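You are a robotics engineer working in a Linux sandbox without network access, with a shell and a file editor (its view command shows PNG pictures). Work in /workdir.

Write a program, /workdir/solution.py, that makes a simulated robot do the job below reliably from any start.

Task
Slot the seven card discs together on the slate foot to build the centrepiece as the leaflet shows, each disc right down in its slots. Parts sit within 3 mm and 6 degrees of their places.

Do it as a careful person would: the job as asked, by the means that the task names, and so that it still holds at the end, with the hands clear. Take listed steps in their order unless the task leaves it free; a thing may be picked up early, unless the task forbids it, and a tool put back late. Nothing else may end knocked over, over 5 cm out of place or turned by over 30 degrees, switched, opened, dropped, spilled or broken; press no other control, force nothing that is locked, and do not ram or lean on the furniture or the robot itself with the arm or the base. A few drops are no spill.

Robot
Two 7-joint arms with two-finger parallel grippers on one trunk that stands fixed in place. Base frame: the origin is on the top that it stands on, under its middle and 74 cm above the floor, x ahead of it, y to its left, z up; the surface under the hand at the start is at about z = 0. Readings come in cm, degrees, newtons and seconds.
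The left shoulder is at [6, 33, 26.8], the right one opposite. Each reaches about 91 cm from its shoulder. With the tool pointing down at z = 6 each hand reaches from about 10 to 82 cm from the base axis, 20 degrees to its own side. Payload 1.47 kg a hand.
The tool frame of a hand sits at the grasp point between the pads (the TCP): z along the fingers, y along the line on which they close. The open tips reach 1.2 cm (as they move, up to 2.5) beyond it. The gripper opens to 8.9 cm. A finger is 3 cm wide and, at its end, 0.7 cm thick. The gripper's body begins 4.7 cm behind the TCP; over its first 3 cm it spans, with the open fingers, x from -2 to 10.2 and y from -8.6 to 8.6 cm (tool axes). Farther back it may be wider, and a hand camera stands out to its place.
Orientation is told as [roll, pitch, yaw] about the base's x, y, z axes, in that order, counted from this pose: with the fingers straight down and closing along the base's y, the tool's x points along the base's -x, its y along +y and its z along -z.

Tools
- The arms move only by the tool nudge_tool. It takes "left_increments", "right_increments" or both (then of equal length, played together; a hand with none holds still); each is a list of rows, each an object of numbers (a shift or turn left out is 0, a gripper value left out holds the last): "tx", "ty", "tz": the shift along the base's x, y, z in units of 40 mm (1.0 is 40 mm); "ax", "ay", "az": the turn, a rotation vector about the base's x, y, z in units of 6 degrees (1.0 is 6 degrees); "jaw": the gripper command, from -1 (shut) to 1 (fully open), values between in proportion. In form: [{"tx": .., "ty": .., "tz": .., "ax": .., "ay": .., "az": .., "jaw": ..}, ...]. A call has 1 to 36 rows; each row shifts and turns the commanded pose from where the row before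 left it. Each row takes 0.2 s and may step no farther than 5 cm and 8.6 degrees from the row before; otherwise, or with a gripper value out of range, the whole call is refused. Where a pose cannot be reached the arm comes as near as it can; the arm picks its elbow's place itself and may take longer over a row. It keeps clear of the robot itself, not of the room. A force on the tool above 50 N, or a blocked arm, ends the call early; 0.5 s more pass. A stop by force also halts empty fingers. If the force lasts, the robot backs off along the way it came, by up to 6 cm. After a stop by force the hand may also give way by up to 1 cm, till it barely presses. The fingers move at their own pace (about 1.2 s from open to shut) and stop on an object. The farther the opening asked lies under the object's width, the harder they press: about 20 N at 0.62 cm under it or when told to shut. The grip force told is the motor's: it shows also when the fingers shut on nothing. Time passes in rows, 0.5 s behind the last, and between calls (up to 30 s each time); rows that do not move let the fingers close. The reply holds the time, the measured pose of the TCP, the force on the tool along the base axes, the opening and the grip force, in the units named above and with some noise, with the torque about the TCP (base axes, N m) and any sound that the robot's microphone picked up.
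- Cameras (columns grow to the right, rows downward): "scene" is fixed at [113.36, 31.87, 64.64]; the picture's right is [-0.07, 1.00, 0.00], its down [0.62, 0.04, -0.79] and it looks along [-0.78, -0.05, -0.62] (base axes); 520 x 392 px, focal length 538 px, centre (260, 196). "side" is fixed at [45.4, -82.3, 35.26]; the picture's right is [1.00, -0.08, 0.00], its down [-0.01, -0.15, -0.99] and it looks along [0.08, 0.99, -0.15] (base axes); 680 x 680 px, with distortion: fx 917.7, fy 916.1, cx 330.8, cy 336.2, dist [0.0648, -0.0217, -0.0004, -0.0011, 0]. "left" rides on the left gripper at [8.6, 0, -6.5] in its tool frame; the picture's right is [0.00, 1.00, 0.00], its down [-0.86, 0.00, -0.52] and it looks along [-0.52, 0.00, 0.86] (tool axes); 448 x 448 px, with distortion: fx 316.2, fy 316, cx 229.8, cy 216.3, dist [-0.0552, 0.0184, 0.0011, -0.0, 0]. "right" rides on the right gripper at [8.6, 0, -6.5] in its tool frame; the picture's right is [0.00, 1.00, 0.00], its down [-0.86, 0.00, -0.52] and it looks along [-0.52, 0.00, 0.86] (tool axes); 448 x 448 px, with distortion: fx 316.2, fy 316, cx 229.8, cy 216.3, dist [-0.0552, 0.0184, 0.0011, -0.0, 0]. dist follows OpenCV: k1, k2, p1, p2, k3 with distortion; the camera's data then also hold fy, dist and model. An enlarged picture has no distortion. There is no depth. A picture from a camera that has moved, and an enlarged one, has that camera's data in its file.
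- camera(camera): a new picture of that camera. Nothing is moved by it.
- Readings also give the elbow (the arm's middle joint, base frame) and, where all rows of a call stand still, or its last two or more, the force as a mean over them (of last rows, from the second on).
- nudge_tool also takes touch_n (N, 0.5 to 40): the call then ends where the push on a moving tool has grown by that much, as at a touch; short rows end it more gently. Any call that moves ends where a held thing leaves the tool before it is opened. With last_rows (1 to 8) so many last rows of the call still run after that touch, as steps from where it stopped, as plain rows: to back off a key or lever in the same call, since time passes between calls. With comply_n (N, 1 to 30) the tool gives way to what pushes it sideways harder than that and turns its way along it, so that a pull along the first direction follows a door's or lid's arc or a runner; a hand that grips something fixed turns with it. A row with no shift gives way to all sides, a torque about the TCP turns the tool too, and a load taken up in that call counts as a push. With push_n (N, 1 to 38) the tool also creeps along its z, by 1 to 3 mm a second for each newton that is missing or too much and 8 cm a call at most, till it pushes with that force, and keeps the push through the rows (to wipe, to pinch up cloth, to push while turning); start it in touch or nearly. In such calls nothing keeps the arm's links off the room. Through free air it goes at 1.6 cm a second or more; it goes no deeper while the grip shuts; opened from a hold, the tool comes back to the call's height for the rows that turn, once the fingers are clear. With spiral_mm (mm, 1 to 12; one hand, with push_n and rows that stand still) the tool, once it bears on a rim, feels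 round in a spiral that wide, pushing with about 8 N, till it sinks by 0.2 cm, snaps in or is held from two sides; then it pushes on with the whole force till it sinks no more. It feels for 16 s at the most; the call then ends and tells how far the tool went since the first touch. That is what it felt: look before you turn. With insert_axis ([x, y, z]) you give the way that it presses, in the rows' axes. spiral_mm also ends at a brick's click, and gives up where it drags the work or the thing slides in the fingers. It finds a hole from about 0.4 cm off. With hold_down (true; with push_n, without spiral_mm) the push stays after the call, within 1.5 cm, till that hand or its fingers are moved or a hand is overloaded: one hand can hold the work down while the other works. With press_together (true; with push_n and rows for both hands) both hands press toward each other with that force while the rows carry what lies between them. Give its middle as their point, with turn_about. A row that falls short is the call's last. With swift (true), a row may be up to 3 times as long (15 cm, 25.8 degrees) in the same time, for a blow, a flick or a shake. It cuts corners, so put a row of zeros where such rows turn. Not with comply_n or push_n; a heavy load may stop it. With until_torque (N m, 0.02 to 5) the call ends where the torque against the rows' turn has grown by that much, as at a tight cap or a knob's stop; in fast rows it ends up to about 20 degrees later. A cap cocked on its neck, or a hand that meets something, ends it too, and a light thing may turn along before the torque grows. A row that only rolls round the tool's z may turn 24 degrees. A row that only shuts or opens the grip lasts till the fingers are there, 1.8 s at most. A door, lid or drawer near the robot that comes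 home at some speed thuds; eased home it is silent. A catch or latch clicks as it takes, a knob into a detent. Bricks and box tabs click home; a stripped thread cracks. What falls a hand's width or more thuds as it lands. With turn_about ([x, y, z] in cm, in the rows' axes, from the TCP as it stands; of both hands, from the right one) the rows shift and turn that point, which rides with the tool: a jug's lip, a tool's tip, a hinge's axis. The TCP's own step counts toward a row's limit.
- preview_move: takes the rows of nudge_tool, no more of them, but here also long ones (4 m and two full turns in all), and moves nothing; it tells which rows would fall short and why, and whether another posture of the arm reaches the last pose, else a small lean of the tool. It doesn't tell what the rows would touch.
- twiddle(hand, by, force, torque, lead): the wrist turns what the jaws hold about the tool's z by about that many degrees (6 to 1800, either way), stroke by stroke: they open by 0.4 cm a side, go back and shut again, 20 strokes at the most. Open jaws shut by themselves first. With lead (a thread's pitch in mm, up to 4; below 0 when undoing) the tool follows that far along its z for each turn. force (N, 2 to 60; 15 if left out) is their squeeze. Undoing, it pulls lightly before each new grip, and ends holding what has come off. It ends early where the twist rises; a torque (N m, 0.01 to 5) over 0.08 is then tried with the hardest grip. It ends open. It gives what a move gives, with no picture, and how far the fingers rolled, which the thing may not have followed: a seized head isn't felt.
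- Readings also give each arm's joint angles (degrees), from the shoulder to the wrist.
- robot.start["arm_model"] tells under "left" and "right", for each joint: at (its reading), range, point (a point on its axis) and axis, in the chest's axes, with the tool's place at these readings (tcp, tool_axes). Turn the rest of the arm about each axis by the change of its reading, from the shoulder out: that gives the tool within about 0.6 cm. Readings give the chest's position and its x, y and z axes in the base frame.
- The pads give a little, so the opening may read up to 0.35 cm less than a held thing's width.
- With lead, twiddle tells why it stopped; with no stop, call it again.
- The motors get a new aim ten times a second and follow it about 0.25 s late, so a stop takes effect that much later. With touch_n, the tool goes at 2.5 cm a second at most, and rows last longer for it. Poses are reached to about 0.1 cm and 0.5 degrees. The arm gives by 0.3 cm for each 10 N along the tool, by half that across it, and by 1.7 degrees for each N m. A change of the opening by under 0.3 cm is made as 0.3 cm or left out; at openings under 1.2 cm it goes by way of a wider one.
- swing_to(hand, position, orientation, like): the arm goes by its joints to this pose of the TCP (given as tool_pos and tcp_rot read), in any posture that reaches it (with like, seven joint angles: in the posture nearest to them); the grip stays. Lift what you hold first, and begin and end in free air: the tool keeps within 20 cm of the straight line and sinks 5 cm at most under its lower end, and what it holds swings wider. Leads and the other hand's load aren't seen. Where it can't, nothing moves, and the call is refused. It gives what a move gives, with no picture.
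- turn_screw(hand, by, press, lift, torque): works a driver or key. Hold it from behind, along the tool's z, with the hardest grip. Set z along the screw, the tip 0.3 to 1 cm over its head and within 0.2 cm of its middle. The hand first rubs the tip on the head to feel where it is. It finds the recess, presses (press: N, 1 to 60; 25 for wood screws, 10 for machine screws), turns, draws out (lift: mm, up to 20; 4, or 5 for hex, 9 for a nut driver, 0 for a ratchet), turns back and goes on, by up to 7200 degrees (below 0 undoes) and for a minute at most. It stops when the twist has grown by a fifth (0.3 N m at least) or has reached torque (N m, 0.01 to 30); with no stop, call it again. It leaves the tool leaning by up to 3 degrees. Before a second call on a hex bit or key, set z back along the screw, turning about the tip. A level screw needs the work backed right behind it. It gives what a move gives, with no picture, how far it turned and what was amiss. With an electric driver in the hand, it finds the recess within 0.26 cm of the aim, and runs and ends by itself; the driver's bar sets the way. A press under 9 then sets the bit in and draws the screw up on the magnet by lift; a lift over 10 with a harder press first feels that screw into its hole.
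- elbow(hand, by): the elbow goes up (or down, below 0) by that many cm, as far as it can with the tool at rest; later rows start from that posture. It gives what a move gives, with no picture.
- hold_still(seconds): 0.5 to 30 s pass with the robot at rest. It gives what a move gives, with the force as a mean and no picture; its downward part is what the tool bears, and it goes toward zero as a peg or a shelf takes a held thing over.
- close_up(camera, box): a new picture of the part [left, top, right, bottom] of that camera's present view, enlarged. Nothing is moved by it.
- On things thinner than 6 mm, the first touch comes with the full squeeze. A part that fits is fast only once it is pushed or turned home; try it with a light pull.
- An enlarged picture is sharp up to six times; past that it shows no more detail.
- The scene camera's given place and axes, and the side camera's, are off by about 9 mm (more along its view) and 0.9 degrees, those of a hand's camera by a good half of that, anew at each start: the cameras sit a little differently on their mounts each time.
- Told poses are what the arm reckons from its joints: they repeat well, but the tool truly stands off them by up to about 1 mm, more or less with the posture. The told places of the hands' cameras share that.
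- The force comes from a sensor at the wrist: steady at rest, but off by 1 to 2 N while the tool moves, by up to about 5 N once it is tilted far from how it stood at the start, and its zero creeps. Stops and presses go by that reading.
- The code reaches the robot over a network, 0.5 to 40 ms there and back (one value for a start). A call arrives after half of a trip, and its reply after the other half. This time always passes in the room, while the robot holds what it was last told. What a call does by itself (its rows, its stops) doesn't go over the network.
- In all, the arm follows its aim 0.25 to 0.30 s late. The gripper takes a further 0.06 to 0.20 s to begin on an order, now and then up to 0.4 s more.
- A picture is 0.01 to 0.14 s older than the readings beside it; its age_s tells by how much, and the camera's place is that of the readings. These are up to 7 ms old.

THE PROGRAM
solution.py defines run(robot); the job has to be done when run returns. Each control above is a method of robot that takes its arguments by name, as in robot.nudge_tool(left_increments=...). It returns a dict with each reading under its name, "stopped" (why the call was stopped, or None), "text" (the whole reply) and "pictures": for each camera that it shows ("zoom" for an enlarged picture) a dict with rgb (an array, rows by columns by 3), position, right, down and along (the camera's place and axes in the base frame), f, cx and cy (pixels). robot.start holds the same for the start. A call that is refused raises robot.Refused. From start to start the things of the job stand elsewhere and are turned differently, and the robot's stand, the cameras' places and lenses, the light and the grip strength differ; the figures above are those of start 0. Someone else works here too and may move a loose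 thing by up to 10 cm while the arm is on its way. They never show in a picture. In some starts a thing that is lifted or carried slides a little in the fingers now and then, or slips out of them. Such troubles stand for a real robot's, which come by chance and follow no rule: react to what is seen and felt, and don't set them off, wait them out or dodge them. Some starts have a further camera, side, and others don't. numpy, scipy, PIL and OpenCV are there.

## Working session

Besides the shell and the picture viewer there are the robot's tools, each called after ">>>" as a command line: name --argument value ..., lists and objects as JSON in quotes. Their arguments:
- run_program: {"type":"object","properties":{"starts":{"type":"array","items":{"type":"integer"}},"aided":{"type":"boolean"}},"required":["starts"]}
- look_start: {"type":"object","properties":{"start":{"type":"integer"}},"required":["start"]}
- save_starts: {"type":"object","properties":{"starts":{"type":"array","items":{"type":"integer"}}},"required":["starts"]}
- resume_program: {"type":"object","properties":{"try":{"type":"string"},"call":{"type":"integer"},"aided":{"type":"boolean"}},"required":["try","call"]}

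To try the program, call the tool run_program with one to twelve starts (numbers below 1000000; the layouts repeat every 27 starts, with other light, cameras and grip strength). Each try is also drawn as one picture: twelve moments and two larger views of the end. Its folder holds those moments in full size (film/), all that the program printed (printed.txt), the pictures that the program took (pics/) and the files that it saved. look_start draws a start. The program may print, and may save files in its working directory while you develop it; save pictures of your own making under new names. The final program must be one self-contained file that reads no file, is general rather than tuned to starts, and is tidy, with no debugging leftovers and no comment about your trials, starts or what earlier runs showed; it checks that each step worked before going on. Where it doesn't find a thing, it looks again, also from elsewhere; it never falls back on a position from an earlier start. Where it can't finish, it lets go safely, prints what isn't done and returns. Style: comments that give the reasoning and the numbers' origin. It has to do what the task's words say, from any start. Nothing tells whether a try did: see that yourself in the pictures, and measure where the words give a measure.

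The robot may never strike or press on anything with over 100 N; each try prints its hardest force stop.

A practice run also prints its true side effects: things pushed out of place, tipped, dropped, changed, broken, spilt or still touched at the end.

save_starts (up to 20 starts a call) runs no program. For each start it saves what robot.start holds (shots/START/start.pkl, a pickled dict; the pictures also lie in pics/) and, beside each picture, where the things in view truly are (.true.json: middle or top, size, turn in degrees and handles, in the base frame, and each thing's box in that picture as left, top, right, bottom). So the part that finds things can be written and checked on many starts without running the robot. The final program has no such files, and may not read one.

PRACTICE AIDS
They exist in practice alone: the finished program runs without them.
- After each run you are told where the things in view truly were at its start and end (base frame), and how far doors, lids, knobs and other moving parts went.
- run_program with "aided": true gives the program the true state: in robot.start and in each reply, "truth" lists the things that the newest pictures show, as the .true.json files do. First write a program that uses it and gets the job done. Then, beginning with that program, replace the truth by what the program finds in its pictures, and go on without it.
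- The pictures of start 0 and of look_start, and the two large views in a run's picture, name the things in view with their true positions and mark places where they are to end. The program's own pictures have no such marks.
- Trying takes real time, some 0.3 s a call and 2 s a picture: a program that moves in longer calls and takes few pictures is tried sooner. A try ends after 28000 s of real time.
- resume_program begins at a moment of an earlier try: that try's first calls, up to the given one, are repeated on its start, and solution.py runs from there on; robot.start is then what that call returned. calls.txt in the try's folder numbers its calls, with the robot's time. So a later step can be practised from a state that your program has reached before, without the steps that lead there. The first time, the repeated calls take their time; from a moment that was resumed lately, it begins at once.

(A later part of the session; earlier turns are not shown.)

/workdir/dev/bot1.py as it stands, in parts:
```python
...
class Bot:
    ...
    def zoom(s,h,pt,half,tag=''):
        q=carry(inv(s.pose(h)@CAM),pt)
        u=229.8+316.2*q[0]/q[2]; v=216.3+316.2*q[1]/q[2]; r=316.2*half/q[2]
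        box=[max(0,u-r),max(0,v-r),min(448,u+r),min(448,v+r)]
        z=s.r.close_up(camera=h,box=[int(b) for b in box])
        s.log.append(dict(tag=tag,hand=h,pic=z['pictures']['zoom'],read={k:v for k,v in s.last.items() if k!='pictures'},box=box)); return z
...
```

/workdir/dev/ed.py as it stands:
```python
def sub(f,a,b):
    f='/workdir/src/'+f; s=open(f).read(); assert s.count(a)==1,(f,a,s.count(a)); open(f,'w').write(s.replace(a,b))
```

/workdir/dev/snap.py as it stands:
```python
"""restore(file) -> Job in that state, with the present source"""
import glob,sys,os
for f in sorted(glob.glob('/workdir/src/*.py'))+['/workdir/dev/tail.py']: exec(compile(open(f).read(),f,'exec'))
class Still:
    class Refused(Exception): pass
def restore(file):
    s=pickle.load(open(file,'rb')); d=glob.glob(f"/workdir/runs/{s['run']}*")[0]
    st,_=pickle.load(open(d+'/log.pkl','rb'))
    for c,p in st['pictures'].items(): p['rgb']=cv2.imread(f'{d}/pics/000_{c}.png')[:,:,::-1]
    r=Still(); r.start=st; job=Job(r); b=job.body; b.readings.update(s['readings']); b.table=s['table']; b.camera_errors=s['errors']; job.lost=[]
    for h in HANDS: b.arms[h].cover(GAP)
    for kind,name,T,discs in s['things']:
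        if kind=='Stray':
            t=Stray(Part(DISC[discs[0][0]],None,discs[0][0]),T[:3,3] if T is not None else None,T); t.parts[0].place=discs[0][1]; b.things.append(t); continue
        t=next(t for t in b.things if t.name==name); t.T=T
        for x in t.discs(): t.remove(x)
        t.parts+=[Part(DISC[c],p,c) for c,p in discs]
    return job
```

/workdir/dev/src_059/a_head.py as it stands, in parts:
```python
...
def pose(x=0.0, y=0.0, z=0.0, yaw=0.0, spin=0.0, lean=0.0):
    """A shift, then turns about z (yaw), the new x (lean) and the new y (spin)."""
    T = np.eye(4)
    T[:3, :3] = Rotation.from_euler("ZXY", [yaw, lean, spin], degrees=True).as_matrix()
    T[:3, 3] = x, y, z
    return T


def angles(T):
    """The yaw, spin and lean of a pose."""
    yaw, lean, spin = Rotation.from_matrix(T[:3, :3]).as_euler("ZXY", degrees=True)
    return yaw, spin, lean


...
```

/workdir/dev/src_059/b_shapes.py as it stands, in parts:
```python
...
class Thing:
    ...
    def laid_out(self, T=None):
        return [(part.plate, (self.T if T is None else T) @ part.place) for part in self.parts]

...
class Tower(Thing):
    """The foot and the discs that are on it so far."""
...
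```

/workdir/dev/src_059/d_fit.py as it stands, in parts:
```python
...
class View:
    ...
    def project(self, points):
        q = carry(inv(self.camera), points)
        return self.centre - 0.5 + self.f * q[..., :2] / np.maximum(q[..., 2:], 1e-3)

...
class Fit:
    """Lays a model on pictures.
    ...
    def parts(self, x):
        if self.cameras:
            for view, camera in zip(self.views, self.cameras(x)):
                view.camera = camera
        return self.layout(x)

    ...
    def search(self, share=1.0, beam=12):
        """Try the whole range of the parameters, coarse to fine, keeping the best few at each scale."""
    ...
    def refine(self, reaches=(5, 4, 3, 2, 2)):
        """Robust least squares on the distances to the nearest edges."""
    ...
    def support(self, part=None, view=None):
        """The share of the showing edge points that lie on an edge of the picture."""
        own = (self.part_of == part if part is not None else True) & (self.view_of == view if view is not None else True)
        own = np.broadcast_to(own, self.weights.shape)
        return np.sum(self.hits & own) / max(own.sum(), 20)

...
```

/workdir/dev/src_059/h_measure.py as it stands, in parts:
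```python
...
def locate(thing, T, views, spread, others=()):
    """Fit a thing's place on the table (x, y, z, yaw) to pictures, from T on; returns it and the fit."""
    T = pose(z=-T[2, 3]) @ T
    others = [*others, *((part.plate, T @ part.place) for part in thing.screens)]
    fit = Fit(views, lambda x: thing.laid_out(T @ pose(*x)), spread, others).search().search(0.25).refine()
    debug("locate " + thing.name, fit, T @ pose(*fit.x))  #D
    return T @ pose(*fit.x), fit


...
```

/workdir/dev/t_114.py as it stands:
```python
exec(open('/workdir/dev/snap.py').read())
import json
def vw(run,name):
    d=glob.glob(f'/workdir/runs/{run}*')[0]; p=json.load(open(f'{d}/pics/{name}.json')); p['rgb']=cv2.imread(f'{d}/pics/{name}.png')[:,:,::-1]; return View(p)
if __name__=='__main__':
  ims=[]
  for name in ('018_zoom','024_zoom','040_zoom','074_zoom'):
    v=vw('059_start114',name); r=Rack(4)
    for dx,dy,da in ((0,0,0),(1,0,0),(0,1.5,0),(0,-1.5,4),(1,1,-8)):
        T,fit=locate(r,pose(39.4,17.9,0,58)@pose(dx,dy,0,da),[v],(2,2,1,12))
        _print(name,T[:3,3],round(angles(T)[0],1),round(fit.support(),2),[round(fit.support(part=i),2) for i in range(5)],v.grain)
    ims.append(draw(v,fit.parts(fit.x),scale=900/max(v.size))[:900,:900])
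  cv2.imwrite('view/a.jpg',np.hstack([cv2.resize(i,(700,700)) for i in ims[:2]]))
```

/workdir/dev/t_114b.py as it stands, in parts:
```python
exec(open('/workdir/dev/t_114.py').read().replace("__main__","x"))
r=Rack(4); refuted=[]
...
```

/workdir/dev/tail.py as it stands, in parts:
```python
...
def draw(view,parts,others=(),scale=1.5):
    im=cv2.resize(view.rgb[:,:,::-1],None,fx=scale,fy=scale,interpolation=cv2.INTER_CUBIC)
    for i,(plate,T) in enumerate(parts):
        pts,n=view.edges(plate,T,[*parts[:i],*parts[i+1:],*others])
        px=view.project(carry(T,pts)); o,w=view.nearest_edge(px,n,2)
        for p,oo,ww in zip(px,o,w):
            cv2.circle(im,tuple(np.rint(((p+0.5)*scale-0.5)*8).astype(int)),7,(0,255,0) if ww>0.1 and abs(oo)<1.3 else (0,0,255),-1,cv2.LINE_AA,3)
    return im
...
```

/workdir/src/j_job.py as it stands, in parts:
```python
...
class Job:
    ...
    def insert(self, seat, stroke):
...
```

View /workdir/view/a.jpg

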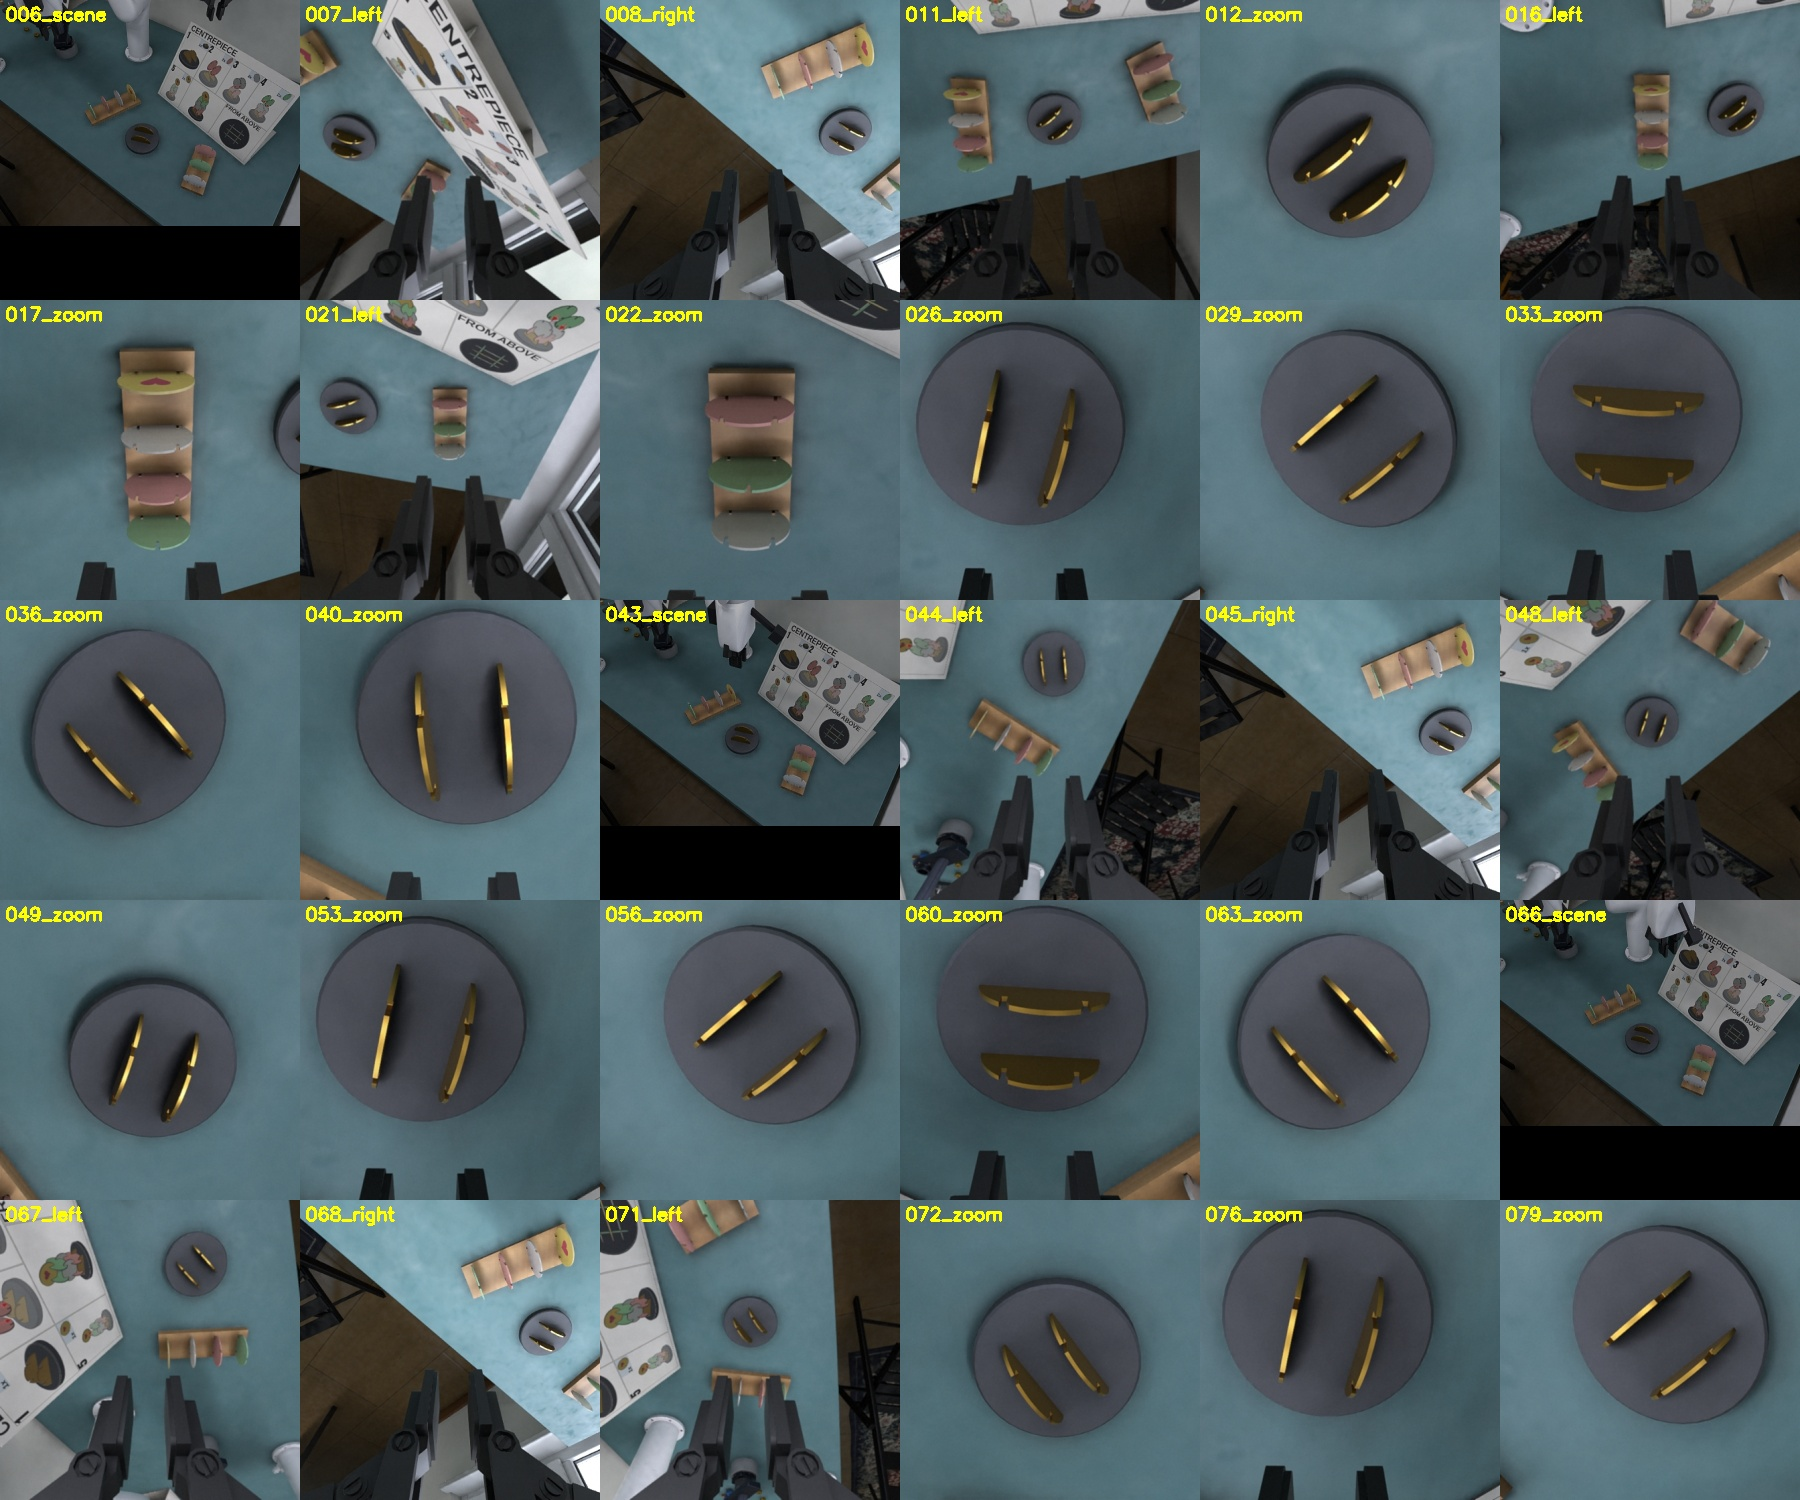

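```bash
cd /workdir; cat > dev/t_119.py <<'E'
exec(open('/workdir/dev/t_114.py').read().replace("__main__","x"))
t=Tower(); ims=[]
for first,names in (('012',('026','029','033','036','040')),('049',('053','056','060','063')),('072',('076','079'))):
    T0,fit=locate(t,pose(52.6,28.8,0,66),[vw('059_start119',first+'_zoom')],(2,2,1,12)); _print('start',T0[:3,3],angles(T0)[0],fit.support())
    for name in names:
        v=vw('059_start119',name+'_zoom')
        for spread in ((2,2,1.8,5),(2,2,2,5),(1,1,1,3)):
            T,fit=locate(t,T0,[v],spread)
            _print(name,spread,T[:3,3],round(angles(T)[0],1),round(fit.support(),2),[round(fit.support(part=i),2) for i in range(2)],v.size)
            if name in('040','063') and spread[2]==1.8: ims.append(cv2.resize(draw(v,fit.parts(fit.x),scale=2),(800,800)))
cv2.imwrite('view/a.jpg',np.hstack(ims))
E
python3 dev/t_119.py
```

```text
start [52.13 28.81  0.28] 66.21079301090997 0.9358974358974359
026 (2, 2, 1.8, 5) [52.9  28.42  0.47] 66.0 0.87 [0.77, 0.96] [448 448]
026 (2, 2, 2, 5) [52.9  28.42  0.47] 66.0 0.87 [0.77, 0.96] [448 448]
026 (1, 1, 1, 3) [52.9  28.42  0.47] 66.0 0.87 [0.77, 0.96] [448 448]
029 (2, 2, 1.8, 5) [53.21 28.67 -1.48] 66.0 0.74 [0.89, 0.59] [448 448]
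029 (2, 2, 2, 5) [53.21 28.67 -1.48] 66.0 0.74 [0.89, 0.59] [448 448]
029 (1, 1, 1, 3) [53.14 28.6   0.46] 66.0 0.95 [0.95, 0.94] [448 448]
033 (2, 2, 1.8, 5) [53.   28.96  0.45] 66.1 0.95 [0.95, 0.95] [448 448]
033 (2, 2, 2, 5) [53.   28.96  0.45] 66.1 0.95 [0.95, 0.95] [448 448]
033 (1, 1, 1, 3) [53.   28.96  0.45] 66.1 0.95 [0.95, 0.95] [448 448]
036 (2, 2, 1.8, 5) [52.17 29.02 -2.53] 65.1 0.43 [0.26, 0.61] [448 448]
036 (2, 2, 2, 5) [52.15 29.   -2.68] 65.0 0.51 [0.36, 0.65] [448 448]
036 (1, 1, 1, 3) [52.81 29.19  0.43] 66.1 0.82 [0.79, 0.85] [448 448]
040 (2, 2, 1.8, 5) [52.54 29.16  0.49] 66.1 0.89 [0.85, 0.94] [448 448]
040 (2, 2, 2, 5) [52.54 29.16  0.49] 66.1 0.89 [0.85, 0.94] [448 448]
040 (1, 1, 1, 3) [52.54 29.16  0.49] 66.1 0.89 [0.85, 0.94] [448 448]
start [52.21 29.12  0.35] 66.15650272313164 0.898989898989899
053 (2, 2, 1.8, 5) [52.9  28.44  0.46] 66.0 0.86 [0.75, 0.97] [448 448]
053 (2, 2, 2, 5) [52.9  28.44  0.46] 66.0 0.86 [0.75, 0.97] [448 448]
053 (1, 1, 1, 3) [52.9  28.44  0.46] 66.0 0.86 [0.75, 0.97] [448 448]
056 (2, 2, 1.8, 5) [53.29 28.81 -1.51] 66.1 0.74 [0.86, 0.62] [448 448]
056 (2, 2, 2, 5) [53.29 28.81 -1.51] 66.1 0.74 [0.87, 0.62] [448 448]
056 (1, 1, 1, 3) [53.16 28.61  0.49] 66.0 0.95 [0.96, 0.95] [448 448]
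060 (2, 2, 1.8, 5) [53.02 28.95  0.44] 66.1 0.94 [0.94, 0.94] [448 448]
060 (2, 2, 2, 5) [53.02 28.95  0.44] 66.1 0.94 [0.94, 0.94] [448 448]
060 (1, 1, 1, 3) [53.02 28.95  0.44] 66.1 0.94 [0.94, 0.94] [448 448]
063 (2, 2, 1.8, 5) [52.25 29.19 -1.57] 72.2 0.49 [0.54, 0.44] [448 448]
063 (2, 2, 2, 5) [52.25 29.21 -1.59] 72.2 0.48 [0.55, 0.43] [448 448]
063 (1, 1, 1, 3) [52.76 29.18  0.45] 66.1 0.84 [0.82, 0.85] [448 448]
start [52.68 29.35  0.31] 66.02348147686187 0.9285714285714286
076 (2, 2, 1.8, 5) [52.9  28.42  0.48] 66.0 0.98 [1.0, 0.96] [448 448]
076 (2, 2, 2, 5) [52.9  28.42  0.48] 66.0 0.98 [1.0, 0.96] [448 448]
076 (1, 1, 1, 3) [52.83 28.86 -0.74] 66.2 0.71 [0.62, 0.8] [448 448]
079 (2, 2, 1.8, 5) [53.14 28.63  0.48] 66.0 0.98 [1.0, 0.96] [448 448]
079 (2, 2, 2, 5) [53.14 28.63  0.48] 66.0 0.98 [1.0, 0.96] [448 448]
079 (1, 1, 1, 3) [53.14 28.63  0.48] 66.0 0.98 [1.0, 0.96] [448 448]
```

```bash
cd /workdir; cat > dev/t_119b.py <<'E'
exec(open('/workdir/dev/t_114.py').read().replace("__main__","x"))
t=Tower(); rng=np.random.default_rng(0)
feet={112:(47.9,22.4,16),113:(45.8,28,71),115:(13.9,1.9,-74),116:(46.7,24.3,48),117:(44,27.2,32),118:(50.9,25,66),119:(52.6,28.8,66),120:(27.3,-34.2,-7),121:(16.4,1.8,-84),122:(48.7,31.5,25),123:(22.5,-29.3,-38)}
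def one(v,T,spread,share,beam=12,dz=0):
    f=Fit([v],lambda x:t.laid_out(T@pose(*x)),spread,[(p.plate,T@p.place) for p in t.screens]); f.x[2]=dz
    return f.search(share,beam).search(0.25).refine()
S=(2,2,2,5)
variants={'base':lambda v,T:[one(v,T,S,1)],'half':lambda v,T:[one(v,T,S,.5)],'beam40':lambda v,T:[one(v,T,S,1,40)],'beam150':lambda v,T:[one(v,T,S,1,150)]}
res={k:[] for k in variants}; tm={k:0 for k in variants}; res['1+half']=[]
for s,(x,y,a) in feet.items():
    d=f'/workdir/runs/059_start{s}/pics'; n=0
    for f in sorted(glob.glob(d+'/0[2-7]*zoom.png')):
        v=vw(f'059_start{s}',os.path.basename(f)[:-4]); T=pose(x,y,0,a)
        px=v.project(T[:3,3]+(0,0,2))
        if np.abs(px-v.size/2).max()>70 or v.camera[2,3]>36: continue
        n+=1
        if n>5: break
        for k in range(2):
            T0=T@pose(*rng.normal(0,0.55,2),0,rng.normal(0,0.7)); fits={}
            for name,fn in variants.items():
                t0=time.process_time(); fits[name]=fn(v,T0)[0]; tm[name]+=time.process_time()-t0
            fits['1+half']=max(fits['base'],fits['half'],key=Fit.tally)
            best=max(fits.values(),key=Fit.tally)
            if best.support()<0.7: continue
            for name,f in fits.items(): res[name].append(np.abs(f.x-best.x)[:3].max()<0.2)
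for k in res: _print(k,np.sum(res[k]),len(res[k]),round(tm.get(k,0),1))
E
python3 dev/t_119b.py
```

```text
base 80 85 16.5
half 79 85 12.5
beam40 80 85 17.3
beam150 80 85 21.1
1+half 85 85 0
```

```bash
cd /workdir; python3 - <<'E'
import sys; sys.path.insert(0,'dev')
from ed import sub
sub('h_measure.py','''    fit = Fit(views, lambda x: thing.laid_out(T @ pose(*x)), spread, others).search().search(0.25).refine()
''','''    # A wide search can settle on the wrong one of two parallel edges; one on another grid seldom does the same.
    fit = max((Fit(views, lambda x: thing.laid_out(T @ pose(*x)), spread, others).search(share).search(0.25).refine()
               for share in (1, 0.5)), key=Fit.tally)
''')
E
python3 dev/t_119.py | grep -v "1, 3"; python3 dev/t_114.py | awk 'NR%5==0'; sh dev/mk.sh
```

```text
start [52.13 28.81  0.28] 66.21079301090997 0.9358974358974359
026 (2, 2, 1.8, 5) [52.9  28.42  0.47] 66.0 0.87 [0.77, 0.96] [448 448]
026 (2, 2, 2, 5) [52.9  28.42  0.47] 66.0 0.87 [0.77, 0.96] [448 448]
029 (2, 2, 1.8, 5) [53.14 28.6   0.46] 66.0 0.95 [0.95, 0.94] [448 448]
029 (2, 2, 2, 5) [53.14 28.6   0.46] 66.0 0.95 [0.95, 0.94] [448 448]
033 (2, 2, 1.8, 5) [53.   28.96  0.45] 66.1 0.95 [0.95, 0.95] [448 448]
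033 (2, 2, 2, 5) [53.   28.96  0.45] 66.1 0.95 [0.95, 0.95] [448 448]
036 (2, 2, 1.8, 5) [52.81 29.19  0.43] 66.1 0.82 [0.79, 0.85] [448 448]
036 (2, 2, 2, 5) [52.81 29.19  0.43] 66.1 0.82 [0.79, 0.85] [448 448]
040 (2, 2, 1.8, 5) [52.54 29.16  0.49] 66.1 0.89 [0.85, 0.94] [448 448]
040 (2, 2, 2, 5) [52.54 29.16  0.49] 66.1 0.89 [0.85, 0.94] [448 448]
start [52.21 29.12  0.35] 66.15650272313164 0.898989898989899
053 (2, 2, 1.8, 5) [52.9  28.44  0.46] 66.0 0.86 [0.75, 0.97] [448 448]
053 (2, 2, 2, 5) [52.9  28.44  0.46] 66.0 0.86 [0.75, 0.97] [448 448]
056 (2, 2, 1.8, 5) [53.16 28.61  0.49] 66.0 0.95 [0.96, 0.95] [448 448]
056 (2, 2, 2, 5) [53.16 28.61  0.49] 66.0 0.95 [0.96, 0.95] [448 448]
060 (2, 2, 1.8, 5) [53.02 28.95  0.44] 66.1 0.94 [0.94, 0.94] [448 448]
060 (2, 2, 2, 5) [53.02 28.95  0.44] 66.1 0.94 [0.94, 0.94] [448 448]
063 (2, 2, 1.8, 5) [52.76 29.18  0.45] 66.1 0.84 [0.82, 0.85] [448 448]
063 (2, 2, 2, 5) [52.76 29.18  0.46] 66.1 0.84 [0.83, 0.86] [448 448]
start [52.68 29.35  0.31] 66.02348147686187 0.9285714285714286
076 (2, 2, 1.8, 5) [52.9  28.42  0.48] 66.0 0.98 [1.0, 0.96] [448 448]
076 (2, 2, 2, 5) [52.9  28.42  0.48] 66.0 0.98 [1.0, 0.96] [448 448]
079 (2, 2, 1.8, 5) [53.14 28.63  0.48] 66.0 0.98 [1.0, 0.96] [448 448]
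079 (2, 2, 2, 5) [53.14 28.63  0.48] 66.0 0.98 [1.0, 0.96] [448 448]
018_zoom [40.33 18.08 -1.92] 58.1 0.84 [0.77, 0.86, 0.8, 0.87, 0.9] 0.6589162349700928
024_zoom [39.31 16.74  0.34] 57.9 0.85 [0.82, 0.94, 0.82, 0.82, 0.84] 0.5078160762786865
040_zoom [38.93 16.86  0.29] 57.8 0.83 [0.96, 0.9, 0.89, 0.69, 0.75] 0.6997007131576538
074_zoom [39.79 18.49  0.33] 58.0 0.8 [0.47, 0.84, 0.86, 0.88, 0.93] 0.5666970014572144
```

>>> run_program --starts '[124,125,126,127,128,129,130,131,132,133,134,135]'

```text
start 124: the program ran to its end; ended at 534 s after 391 calls; force stops 0; side effects: none; picture: runs/060_start124/film.png
truly, at the start (base frame, cm): slate foot middle [50.2, 31.8, 2.8], turned 71.0 degrees; slotted disc middle [38.8, 21.3, 4.2], turned 62.0 degrees; slotted disc middle [60.5, 46.2, 4.2], turned 44.0 degrees; slotted disc middle [33.9, 23.9, 4.2], turned 62.0 degrees; slotted disc middle [68.1, 38.2, 4.2], turned 44.0 degrees; slotted disc middle [43.6, 18.6, 4.2], turned 62.0 degrees; slotted disc middle [64.3, 42.2, 4.2], turned 44.0 degrees; slotted disc middle [29.1, 26.5, 4.2], turned 62.0 degrees; leaflet middle [32.1, 62.3, 13.3], turned 37.0 degrees; disc rack middle [36.4, 22.7, 0.8], turned 62.0 degrees; disc rack middle [64.4, 42.3, 0.8], turned 44.0 degrees
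truly, at the end (base frame, cm): slate foot middle [50.2, 31.8, 2.8], turned 71.0 degrees; slotted disc middle [49.5, 29.9, 5.6], turned -20.0 degrees; slotted disc middle [50.8, 33.7, 5.6], turned -19.0 degrees; slotted disc middle [48.3, 32.4, 9.2], turned 71.0 degrees; slotted disc middle [52.1, 31.1, 9.2], turned -109.0 degrees; slotted disc middle [50.8, 33.7, 12.8], turned -19.0 degrees; slotted disc middle [49.5, 29.9, 12.8], turned -19.0 degrees; slotted disc middle [50.1, 31.8, 16.8], turned 71.0 degrees; disc rack middle [64.4, 42.3, 0.8], turned 44.0 degrees; disc rack middle [36.3, 22.7, 0.8], turned 62.0 degrees; leaflet middle [32.1, 62.3, 13.3], turned 37.0 degrees
Setback: a green disc has slipped out of the fingers
DEV at call 275 380.2
DONE 534.1
calls 391 cpu 66

start 125: the program ran to its end; ended at 638 s after 467 calls; force stops 0; side effects: none; picture: runs/060_start125/film.png
truly, at the start (base frame, cm): slate foot middle [17.6, 1.5, 2.8], turned 80.0 degrees; slotted disc middle [22.5, -17.0, 4.2], turned 121.0 degrees; slotted disc middle [8.2, 20.7, 4.2], turned 83.0 degrees; slotted disc middle [17.7, -19.8, 4.2], turned 121.0 degrees; slotted disc middle [19.1, 19.2, 4.2], turned 83.0 degrees; slotted disc middle [27.2, -14.2, 4.2], turned 121.0 degrees; slotted disc middle [13.6, 20.0, 4.2], turned 83.0 degrees; slotted disc middle [13.0, -22.6, 4.2], turned 121.0 degrees; window handle middle [49.4, 57.9, 28.7], turned to 0.0 degrees (shut 0.0, open 90.0)
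truly, at the end (base frame, cm): slate foot middle [17.6, 1.5, 2.8], turned 80.0 degrees; slotted disc middle [17.2, -0.5, 5.6], turned 170.0 degrees; slotted disc middle [17.9, 3.5, 5.6], turned 170.0 degrees; slotted disc middle [15.6, 1.8, 9.2], turned 80.0 degrees; slotted disc middle [19.5, 1.1, 9.2], turned 80.0 degrees; slotted disc middle [17.9, 3.4, 12.8], turned -10.0 degrees; slotted disc middle [17.2, -0.5, 12.8], turned -10.0 degrees; slotted disc middle [17.6, 1.5, 16.8], turned -100.0 degrees; disc rack middle [13.7, 20.1, 0.8], turned 82.0 degrees; disc rack middle [20.1, -18.3, 0.8], turned 121.0 degrees; leaflet middle [-19.8, 8.8, 13.3], turned 102.0 degrees
truly, parts that move: window handle turns from 0 (shut) to 90 (open) degrees: 0 at the start, 0 to 0 on the way, 0 at the end; window sash turns from 0 (shut) to 80 (open) degrees: 0 at the start, 0 to 0 on the way, 0 at the end
DONE 637.6
calls 467 cpu 101

start 126: the program ran to its end; ended at 509 s after 346 calls; force stops 0; side effects: none; picture: runs/060_start126/film.png
truly, at the start (base frame, cm): slate foot middle [28.2, -28.0, 2.8], turned -38.0 degrees; slotted disc middle [13.9, -16.2, 4.2], turned -13.0 degrees; slotted disc middle [30.8, -43.2, 4.2], turned -38.0 degrees; slotted disc middle [15.0, -10.9, 4.2], turned -13.0 degrees; slotted disc middle [24.1, -51.9, 4.2], turned -38.0 degrees; slotted disc middle [12.7, -21.6, 4.2], turned -13.0 degrees; slotted disc middle [27.5, -47.5, 4.2], turned -38.0 degrees; slotted disc middle [16.2, -5.5, 4.2], turned -13.0 degrees; leaflet middle [45.6, -6.3, 13.3], turned -45.0 degrees; disc rack middle [27.6, -47.6, 0.8], turned -38.0 degrees; disc rack middle [14.6, -13.6, 0.8], turned -13.0 degrees
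truly, at the end (base frame, cm): slate foot middle [28.2, -28.0, 2.8], turned -38.0 degrees; slotted disc middle [26.6, -26.7, 5.6], turned -128.0 degrees; slotted disc middle [29.7, -29.2, 5.6], turned 52.0 degrees; slotted disc middle [29.4, -26.4, 9.2], turned -38.0 degrees; slotted disc middle [26.9, -29.6, 9.2], turned -37.0 degrees; slotted disc middle [26.6, -26.8, 12.8], turned -128.0 degrees; slotted disc middle [29.7, -29.2, 12.8], turned 52.0 degrees; slotted disc middle [28.2, -28.0, 16.8], turned -38.0 degrees; disc rack middle [27.6, -47.6, 0.8], turned -38.0 degrees; disc rack middle [14.6, -13.5, 0.8], turned -12.0 degrees; leaflet middle [45.6, -6.3, 13.3], turned -45.0 degrees
truly, parts that move: window handle turns from 0 (shut) to 90 (open) degrees: 0 at the start, 0 to 0 on the way, 0 at the end
Setback: the foot is not where it was
DEV at call 36 67.4
DONE 509.0
calls 346 cpu 67

start 127: the program ran to its end; ended at 481 s after 340 calls; force stops 0; side effects: none; picture: runs/060_start127/film.png
truly, at the start (base frame, cm): slate foot middle [23.5, -26.4, 2.8], turned -10.0 degrees; slotted disc middle [8.3, -16.5, 4.2], turned -24.0 degrees; slotted disc middle [44.4, -42.1, 4.2], turned -57.0 degrees; slotted disc middle [10.5, -11.5, 4.2], turned -24.0 degrees; slotted disc middle [35.2, -48.1, 4.2], turned -57.0 degrees; slotted disc middle [6.0, -21.5, 4.2], turned -24.0 degrees; slotted disc middle [39.8, -45.1, 4.2], turned -57.0 degrees; slotted disc middle [12.8, -6.5, 4.2], turned -24.0 degrees; leaflet middle [45.6, -12.4, 13.3], turned -46.0 degrees; disc rack middle [39.8, -45.2, 0.8], turned -57.0 degrees; disc rack middle [9.5, -14.1, 0.8], turned -24.0 degrees
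truly, at the end (base frame, cm): slate foot middle [23.5, -26.4, 2.8], turned -10.0 degrees; slotted disc middle [25.5, -26.7, 5.6], turned -100.0 degrees; slotted disc middle [21.5, -26.0, 5.6], turned 80.0 degrees; slotted disc middle [23.2, -28.4, 9.2], turned -10.0 degrees; slotted disc middle [23.8, -24.4, 9.2], turned -10.0 degrees; slotted disc middle [21.5, -26.0, 12.8], turned -100.0 degrees; slotted disc middle [25.5, -26.7, 12.8], turned 80.0 degrees; slotted disc middle [23.5, -26.4, 16.8], turned -10.0 degrees; leaflet middle [45.6, -12.4, 13.3], turned -46.0 degrees; disc rack middle [9.5, -14.1, 0.8], turned -24.0 degrees; disc rack middle [39.9, -45.2, 0.8], turned -57.0 degrees
DONE 481.1
calls 340 cpu 63

start 128: the program ran to its end; ended at 528 s after 379 calls; force stops 0; side effects: none; picture: runs/060_start128/film.png
truly, at the start (base frame, cm): slate foot middle [19.1, -9.5, 2.8], turned -97.0 degrees; slotted disc middle [15.7, 10.7, 4.2], turned -95.0 degrees; slotted disc middle [27.3, -23.6, 4.2], turned -87.0 degrees; slotted disc middle [21.2, 10.2, 4.2], turned -95.0 degrees; slotted disc middle [16.4, -24.2, 4.2], turned -87.0 degrees; slotted disc middle [10.2, 11.2, 4.2], turned -95.0 degrees; slotted disc middle [21.9, -23.9, 4.2], turned -87.0 degrees; slotted disc middle [26.7, 9.7, 4.2], turned -95.0 degrees; leaflet middle [51.5, -1.3, 13.3], turned -102.0 degrees; disc rack middle [18.4, 10.3, 0.8], turned -95.0 degrees; disc rack middle [21.9, -24.0, 0.8], turned -87.0 degrees
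truly, at the end (base frame, cm): slate foot middle [19.1, -9.5, 2.8], turned -98.0 degrees; slotted disc middle [19.4, -7.6, 5.6], turned -8.0 degrees; slotted disc middle [18.9, -11.5, 5.6], turned -8.0 degrees; slotted disc middle [21.1, -9.8, 9.2], turned -98.0 degrees; slotted disc middle [17.2, -9.3, 9.2], turned -98.0 degrees; slotted disc middle [18.9, -11.5, 12.8], turned 172.0 degrees; slotted disc middle [19.4, -7.6, 12.8], turned -8.0 degrees; slotted disc middle [19.2, -9.5, 16.8], turned -98.0 degrees; disc rack middle [22.0, -24.0, 0.8], turned -87.0 degrees; disc rack middle [18.4, 10.3, 0.8], turned -95.0 degrees; leaflet middle [51.5, -1.3, 13.3], turned -102.0 degrees
DONE 528.4
calls 379 cpu 68

start 129: the program ran to its end; ended at 468 s after 334 calls; force stops 0; side effects: none; picture: runs/060_start129/film.png
truly, at the start (base frame, cm): slate foot middle [41.4, 27.8, 2.8], turned 76.0 degrees; slotted disc middle [35.9, 10.0, 4.2], turned 68.0 degrees; slotted disc middle [53.6, 43.0, 4.2], turned 78.0 degrees; slotted disc middle [30.8, 12.1, 4.2], turned 68.0 degrees; slotted disc middle [64.4, 40.7, 4.2], turned 78.0 degrees; slotted disc middle [41.0, 7.9, 4.2], turned 68.0 degrees; slotted disc middle [59.0, 41.8, 4.2], turned 78.0 degrees; slotted disc middle [25.7, 14.2, 4.2], turned 68.0 degrees; leaflet middle [33.5, 54.0, 13.3], turned 49.0 degrees; disc rack middle [33.4, 11.2, 0.8], turned 68.0 degrees; disc rack middle [59.0, 42.0, 0.8], turned 78.0 degrees
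truly, at the end (base frame, cm): slate foot middle [41.4, 27.8, 2.8], turned 76.0 degrees; slotted disc middle [40.9, 25.9, 5.6], turned -14.0 degrees; slotted disc middle [41.9, 29.8, 5.6], turned -14.0 degrees; slotted disc middle [39.5, 28.3, 9.2], turned 76.0 degrees; slotted disc middle [43.4, 27.3, 9.2], turned 76.0 degrees; slotted disc middle [41.0, 25.9, 12.8], turned -13.0 degrees; slotted disc middle [41.9, 29.8, 12.8], turned -14.0 degrees; slotted disc middle [41.5, 27.8, 16.8], turned 76.0 degrees; disc rack middle [59.0, 42.0, 0.8], turned 78.0 degrees; disc rack middle [33.5, 11.1, 0.8], turned 68.0 degrees; leaflet middle [33.5, 54.0, 13.3], turned 49.0 degrees
truly, parts that move: window handle turns from 0 (shut) to 90 (open) degrees: 0 at the start, 0 to 0 on the way, 0 at the end
DONE 468.3
calls 334 cpu 61

start 130: the program ran to its end; ended at 468 s after 340 calls; force stops 0; side effects: none; picture: runs/060_start130/film.png
truly, at the start (base frame, cm): slate foot middle [43.8, 30.3, 2.8], turned 50.0 degrees; slotted disc middle [31.0, 13.6, 4.2], turned 32.0 degrees; slotted disc middle [55.7, 49.7, 4.2], turned 11.0 degrees; slotted disc middle [28.1, 18.2, 4.2], turned 32.0 degrees; slotted disc middle [57.7, 38.9, 4.2], turned 11.0 degrees; slotted disc middle [33.9, 8.9, 4.2], turned 32.0 degrees; slotted disc middle [56.7, 44.3, 4.2], turned 11.0 degrees; slotted disc middle [25.2, 22.9, 4.2], turned 32.0 degrees; leaflet middle [29.3, 56.6, 13.3], turned 55.0 degrees; disc rack middle [29.6, 16.0, 0.8], turned 32.0 degrees; disc rack middle [56.8, 44.3, 0.8], turned 11.0 degrees
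truly, at the end (base frame, cm): slate foot middle [43.8, 30.3, 2.8], turned 50.0 degrees; slotted disc middle [42.6, 28.7, 5.6], turned -40.0 degrees; slotted disc middle [45.1, 31.8, 5.6], turned -40.0 degrees; slotted disc middle [42.3, 31.6, 9.2], turned 50.0 degrees; slotted disc middle [45.4, 29.0, 9.2], turned 50.0 degrees; slotted disc middle [42.5, 28.7, 12.8], turned -40.0 degrees; slotted disc middle [45.1, 31.8, 12.8], turned -40.0 degrees; slotted disc middle [43.8, 30.3, 16.8], turned 50.0 degrees; leaflet middle [29.3, 56.6, 13.3], turned 55.0 degrees; disc rack middle [56.8, 44.3, 0.8], turned 11.0 degrees; disc rack middle [29.7, 15.9, 0.8], turned 32.0 degrees
Setback: the foot is not where it was
DEV at call 31 49.5
DONE 467.9
calls 340 cpu 62

start 131: the program ran to its end; ended at 473 s after 326 calls; force stops 0; side effects: none; picture: runs/060_start131/film.png
truly, at the start (base frame, cm): slate foot middle [18.2, -3.0, 2.8], turned -96.0 degrees; slotted disc middle [21.5, 10.3, 4.2], turned -91.0 degrees; slotted disc middle [20.4, -22.3, 4.2], turned -95.0 degrees; slotted disc middle [27.0, 10.2, 4.2], turned -91.0 degrees; slotted disc middle [9.4, -21.3, 4.2], turned -95.0 degrees; slotted disc middle [16.0, 10.4, 4.2], turned -91.0 degrees; slotted disc middle [14.9, -21.8, 4.2], turned -95.0 degrees; slotted disc middle [32.5, 10.1, 4.2], turned -91.0 degrees; leaflet middle [51.5, -12.5, 13.3], turned -106.0 degrees; disc rack middle [14.9, -21.9, 0.8], turned -95.0 degrees; disc rack middle [24.3, 10.1, 0.8], turned -91.0 degrees
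truly, at the end (base frame, cm): slate foot middle [18.2, -3.0, 2.8], turned -96.0 degrees; slotted disc middle [17.9, -4.9, 5.6], turned -6.0 degrees; slotted disc middle [18.3, -1.0, 5.6], turned -6.0 degrees; slotted disc middle [20.1, -3.2, 9.2], turned -96.0 degrees; slotted disc middle [16.1, -2.7, 9.2], turned 84.0 degrees; slotted disc middle [18.3, -1.0, 12.8], turned -6.0 degrees; slotted disc middle [17.9, -4.9, 12.8], turned 174.0 degrees; slotted disc middle [18.1, -3.0, 16.8], turned -96.0 degrees; disc rack middle [24.2, 10.1, 0.8], turned -91.0 degrees; leaflet middle [51.5, -12.5, 13.3], turned -106.0 degrees; disc rack middle [14.8, -21.9, 0.8], turned -95.0 degrees
DONE 473.0
calls 326 cpu 60

start 132: the program ran to its end; ended at 601 s after 392 calls; force stops 0; side effects: none; picture: runs/060_start132/film.png
truly, at the start (base frame, cm): slate foot middle [16.5, -2.8, 2.8], turned -86.0 degrees; slotted disc middle [8.7, 18.4, 4.2], turned -78.0 degrees; slotted disc middle [26.1, -20.0, 4.2], turned -93.0 degrees; slotted disc middle [14.1, 19.5, 4.2], turned -78.0 degrees; slotted disc middle [15.1, -19.4, 4.2], turned -93.0 degrees; slotted disc middle [3.3, 17.2, 4.2], turned -78.0 degrees; slotted disc middle [20.6, -19.7, 4.2], turned -93.0 degrees; slotted disc middle [19.5, 20.7, 4.2], turned -78.0 degrees; leaflet middle [52.7, -8.2, 13.3], turned -109.0 degrees; disc rack middle [20.6, -19.8, 0.8], turned -93.0 degrees
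truly, at the end (base frame, cm): slate foot middle [16.5, -2.8, 2.8], turned -86.0 degrees; slotted disc middle [16.7, -4.8, 5.6], turned 4.0 degrees; slotted disc middle [16.4, -0.8, 5.6], turned 4.0 degrees; slotted disc middle [14.5, -2.9, 9.2], turned 94.0 degrees; slotted disc middle [18.5, -2.6, 9.2], turned 94.0 degrees; slotted disc middle [16.4, -0.7, 12.8], turned -176.0 degrees; slotted disc middle [16.6, -4.8, 12.8], turned 4.0 degrees; slotted disc middle [16.5, -2.7, 16.8], turned -86.0 degrees; disc rack middle [20.5, -19.8, 0.8], turned -93.0 degrees; leaflet middle [52.7, -8.2, 13.3], turned -109.0 degrees; disc rack middle [11.4, 18.8, 0.8], turned -78.0 degrees
Setback: the left hand cannot take the pink disc as planned
DEV at call 89 142.3
DONE 601.4
calls 392 cpu 97

start 133: the program ran to its end; ended at 530 s after 361 calls; force stops 0; side effects: none; picture: runs/060_start133/film.png
truly, at the start (base frame, cm): slate foot middle [19.6, -11.4, 2.8], turned -71.0 degrees; slotted disc middle [17.3, 13.0, 4.2], turned -95.0 degrees; slotted disc middle [27.9, -24.7, 4.2], turned -64.0 degrees; slotted disc middle [22.7, 12.5, 4.2], turned -95.0 degrees; slotted disc middle [18.0, -29.5, 4.2], turned -64.0 degrees; slotted disc middle [11.8, 13.5, 4.2], turned -95.0 degrees; slotted disc middle [23.0, -27.1, 4.2], turned -64.0 degrees; slotted disc middle [28.2, 12.1, 4.2], turned -95.0 degrees; leaflet middle [53.1, -3.9, 13.3], turned -89.0 degrees; disc rack middle [20.0, 12.7, 0.8], turned -95.0 degrees; disc rack middle [23.0, -27.2, 0.8], turned -64.0 degrees
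truly, at the end (base frame, cm): slate foot middle [19.6, -11.4, 2.8], turned -71.0 degrees; slotted disc middle [19.0, -9.5, 5.6], turned 19.0 degrees; slotted disc middle [20.3, -13.3, 5.6], turned -161.0 degrees; slotted disc middle [21.5, -10.7, 9.2], turned -71.0 degrees; slotted disc middle [17.7, -12.0, 9.2], turned 109.0 degrees; slotted disc middle [20.3, -13.3, 12.8], turned -161.0 degrees; slotted disc middle [19.0, -9.5, 12.8], turned 19.0 degrees; slotted disc middle [19.6, -11.4, 16.8], turned -71.0 degrees; disc rack middle [23.0, -27.2, 0.8], turned -64.0 degrees; leaflet middle [53.1, -3.9, 13.3], turned -89.0 degrees; disc rack middle [20.0, 12.7, 0.8], turned -95.0 degrees
Setback: the left hand cannot take the pink disc as planned
DEV at call 81 141.6
DONE 529.5
calls 361 cpu 88

start 134: the program ran to its end; ended at 595 s after 386 calls; force stops 0; side effects: none; picture: runs/060_start134/film.png
truly, at the start (base frame, cm): slate foot middle [14.5, -5.9, 2.8], turned -107.0 degrees; slotted disc middle [7.8, 12.5, 4.2], turned -62.0 degrees; slotted disc middle [29.3, -29.8, 4.2], turned -82.0 degrees; slotted disc middle [12.7, 15.1, 4.2], turned -62.0 degrees; slotted disc middle [18.4, -31.4, 4.2], turned -82.0 degrees; slotted disc middle [2.9, 10.0, 4.2], turned -62.0 degrees; slotted disc middle [23.8, -30.6, 4.2], turned -82.0 degrees; slotted disc middle [17.6, 17.6, 4.2], turned -62.0 degrees; leaflet middle [53.0, -2.9, 13.3], turned -98.0 degrees; disc rack middle [23.8, -30.7, 0.8], turned -82.0 degrees
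truly, at the end (base frame, cm): slate foot middle [14.5, -5.9, 2.8], turned -107.0 degrees; slotted disc middle [15.1, -4.0, 5.6], turned 163.0 degrees; slotted disc middle [13.9, -7.8, 5.6], turned -17.0 degrees; slotted disc middle [16.4, -6.5, 9.2], turned 73.0 degrees; slotted disc middle [12.6, -5.3, 9.2], turned 73.0 degrees; slotted disc middle [15.1, -4.0, 12.8], turned -17.0 degrees; slotted disc middle [13.9, -7.8, 12.8], turned -17.0 degrees; slotted disc middle [14.5, -5.9, 16.8], turned -107.0 degrees; disc rack middle [10.3, 13.7, 0.8], turned -62.0 degrees; disc rack middle [23.8, -30.7, 0.8], turned -82.0 degrees; leaflet middle [53.0, -2.9, 13.3], turned -98.0 degrees
Setback: the left hand cannot take the pink disc as planned
DEV at call 88 132.2
Setback: the left hand cannot take the pink disc as planned
DEV at call 99 162.2
DONE 595.3
calls 386 cpu 97

start 135: the program ran to its end; ended at 467 s after 338 calls; force stops 0; side effects: none; picture: runs/060_start135/film.png
truly, at the start (base frame, cm): slate foot middle [49.6, 31.6, 2.8], turned 47.0 degrees; slotted disc middle [42.3, 20.3, 4.2], turned 53.0 degrees; slotted disc middle [54.9, 43.0, 4.2], turned 79.0 degrees; slotted disc middle [37.9, 23.6, 4.2], turned 53.0 degrees; slotted disc middle [65.7, 41.0, 4.2], turned 79.0 degrees; slotted disc middle [46.7, 17.0, 4.2], turned 53.0 degrees; slotted disc middle [60.3, 42.0, 4.2], turned 79.0 degrees; slotted disc middle [33.5, 26.9, 4.2], turned 53.0 degrees; leaflet middle [29.9, 52.1, 13.3], turned 41.0 degrees; disc rack middle [60.3, 42.1, 0.8], turned 79.0 degrees; disc rack middle [40.1, 22.0, 0.8], turned 53.0 degrees
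truly, at the end (base frame, cm): slate foot middle [49.6, 31.6, 2.8], turned 47.0 degrees; slotted disc middle [51.0, 33.1, 5.6], turned -43.0 degrees; slotted disc middle [48.3, 30.1, 5.6], turned -43.0 degrees; slotted disc middle [48.2, 33.0, 9.2], turned 47.0 degrees; slotted disc middle [51.1, 30.2, 9.2], turned 48.0 degrees; slotted disc middle [51.0, 33.1, 12.8], turned -43.0 degrees; slotted disc middle [48.3, 30.1, 12.8], turned -43.0 degrees; slotted disc middle [49.6, 31.6, 16.8], turned 47.0 degrees; disc rack middle [40.1, 22.1, 0.8], turned 53.0 degrees; disc rack middle [60.2, 42.1, 0.8], turned 80.0 degrees; leaflet middle [29.9, 52.1, 13.3], turned 41.0 degrees
DONE 466.8
calls 338 cpu 57
```

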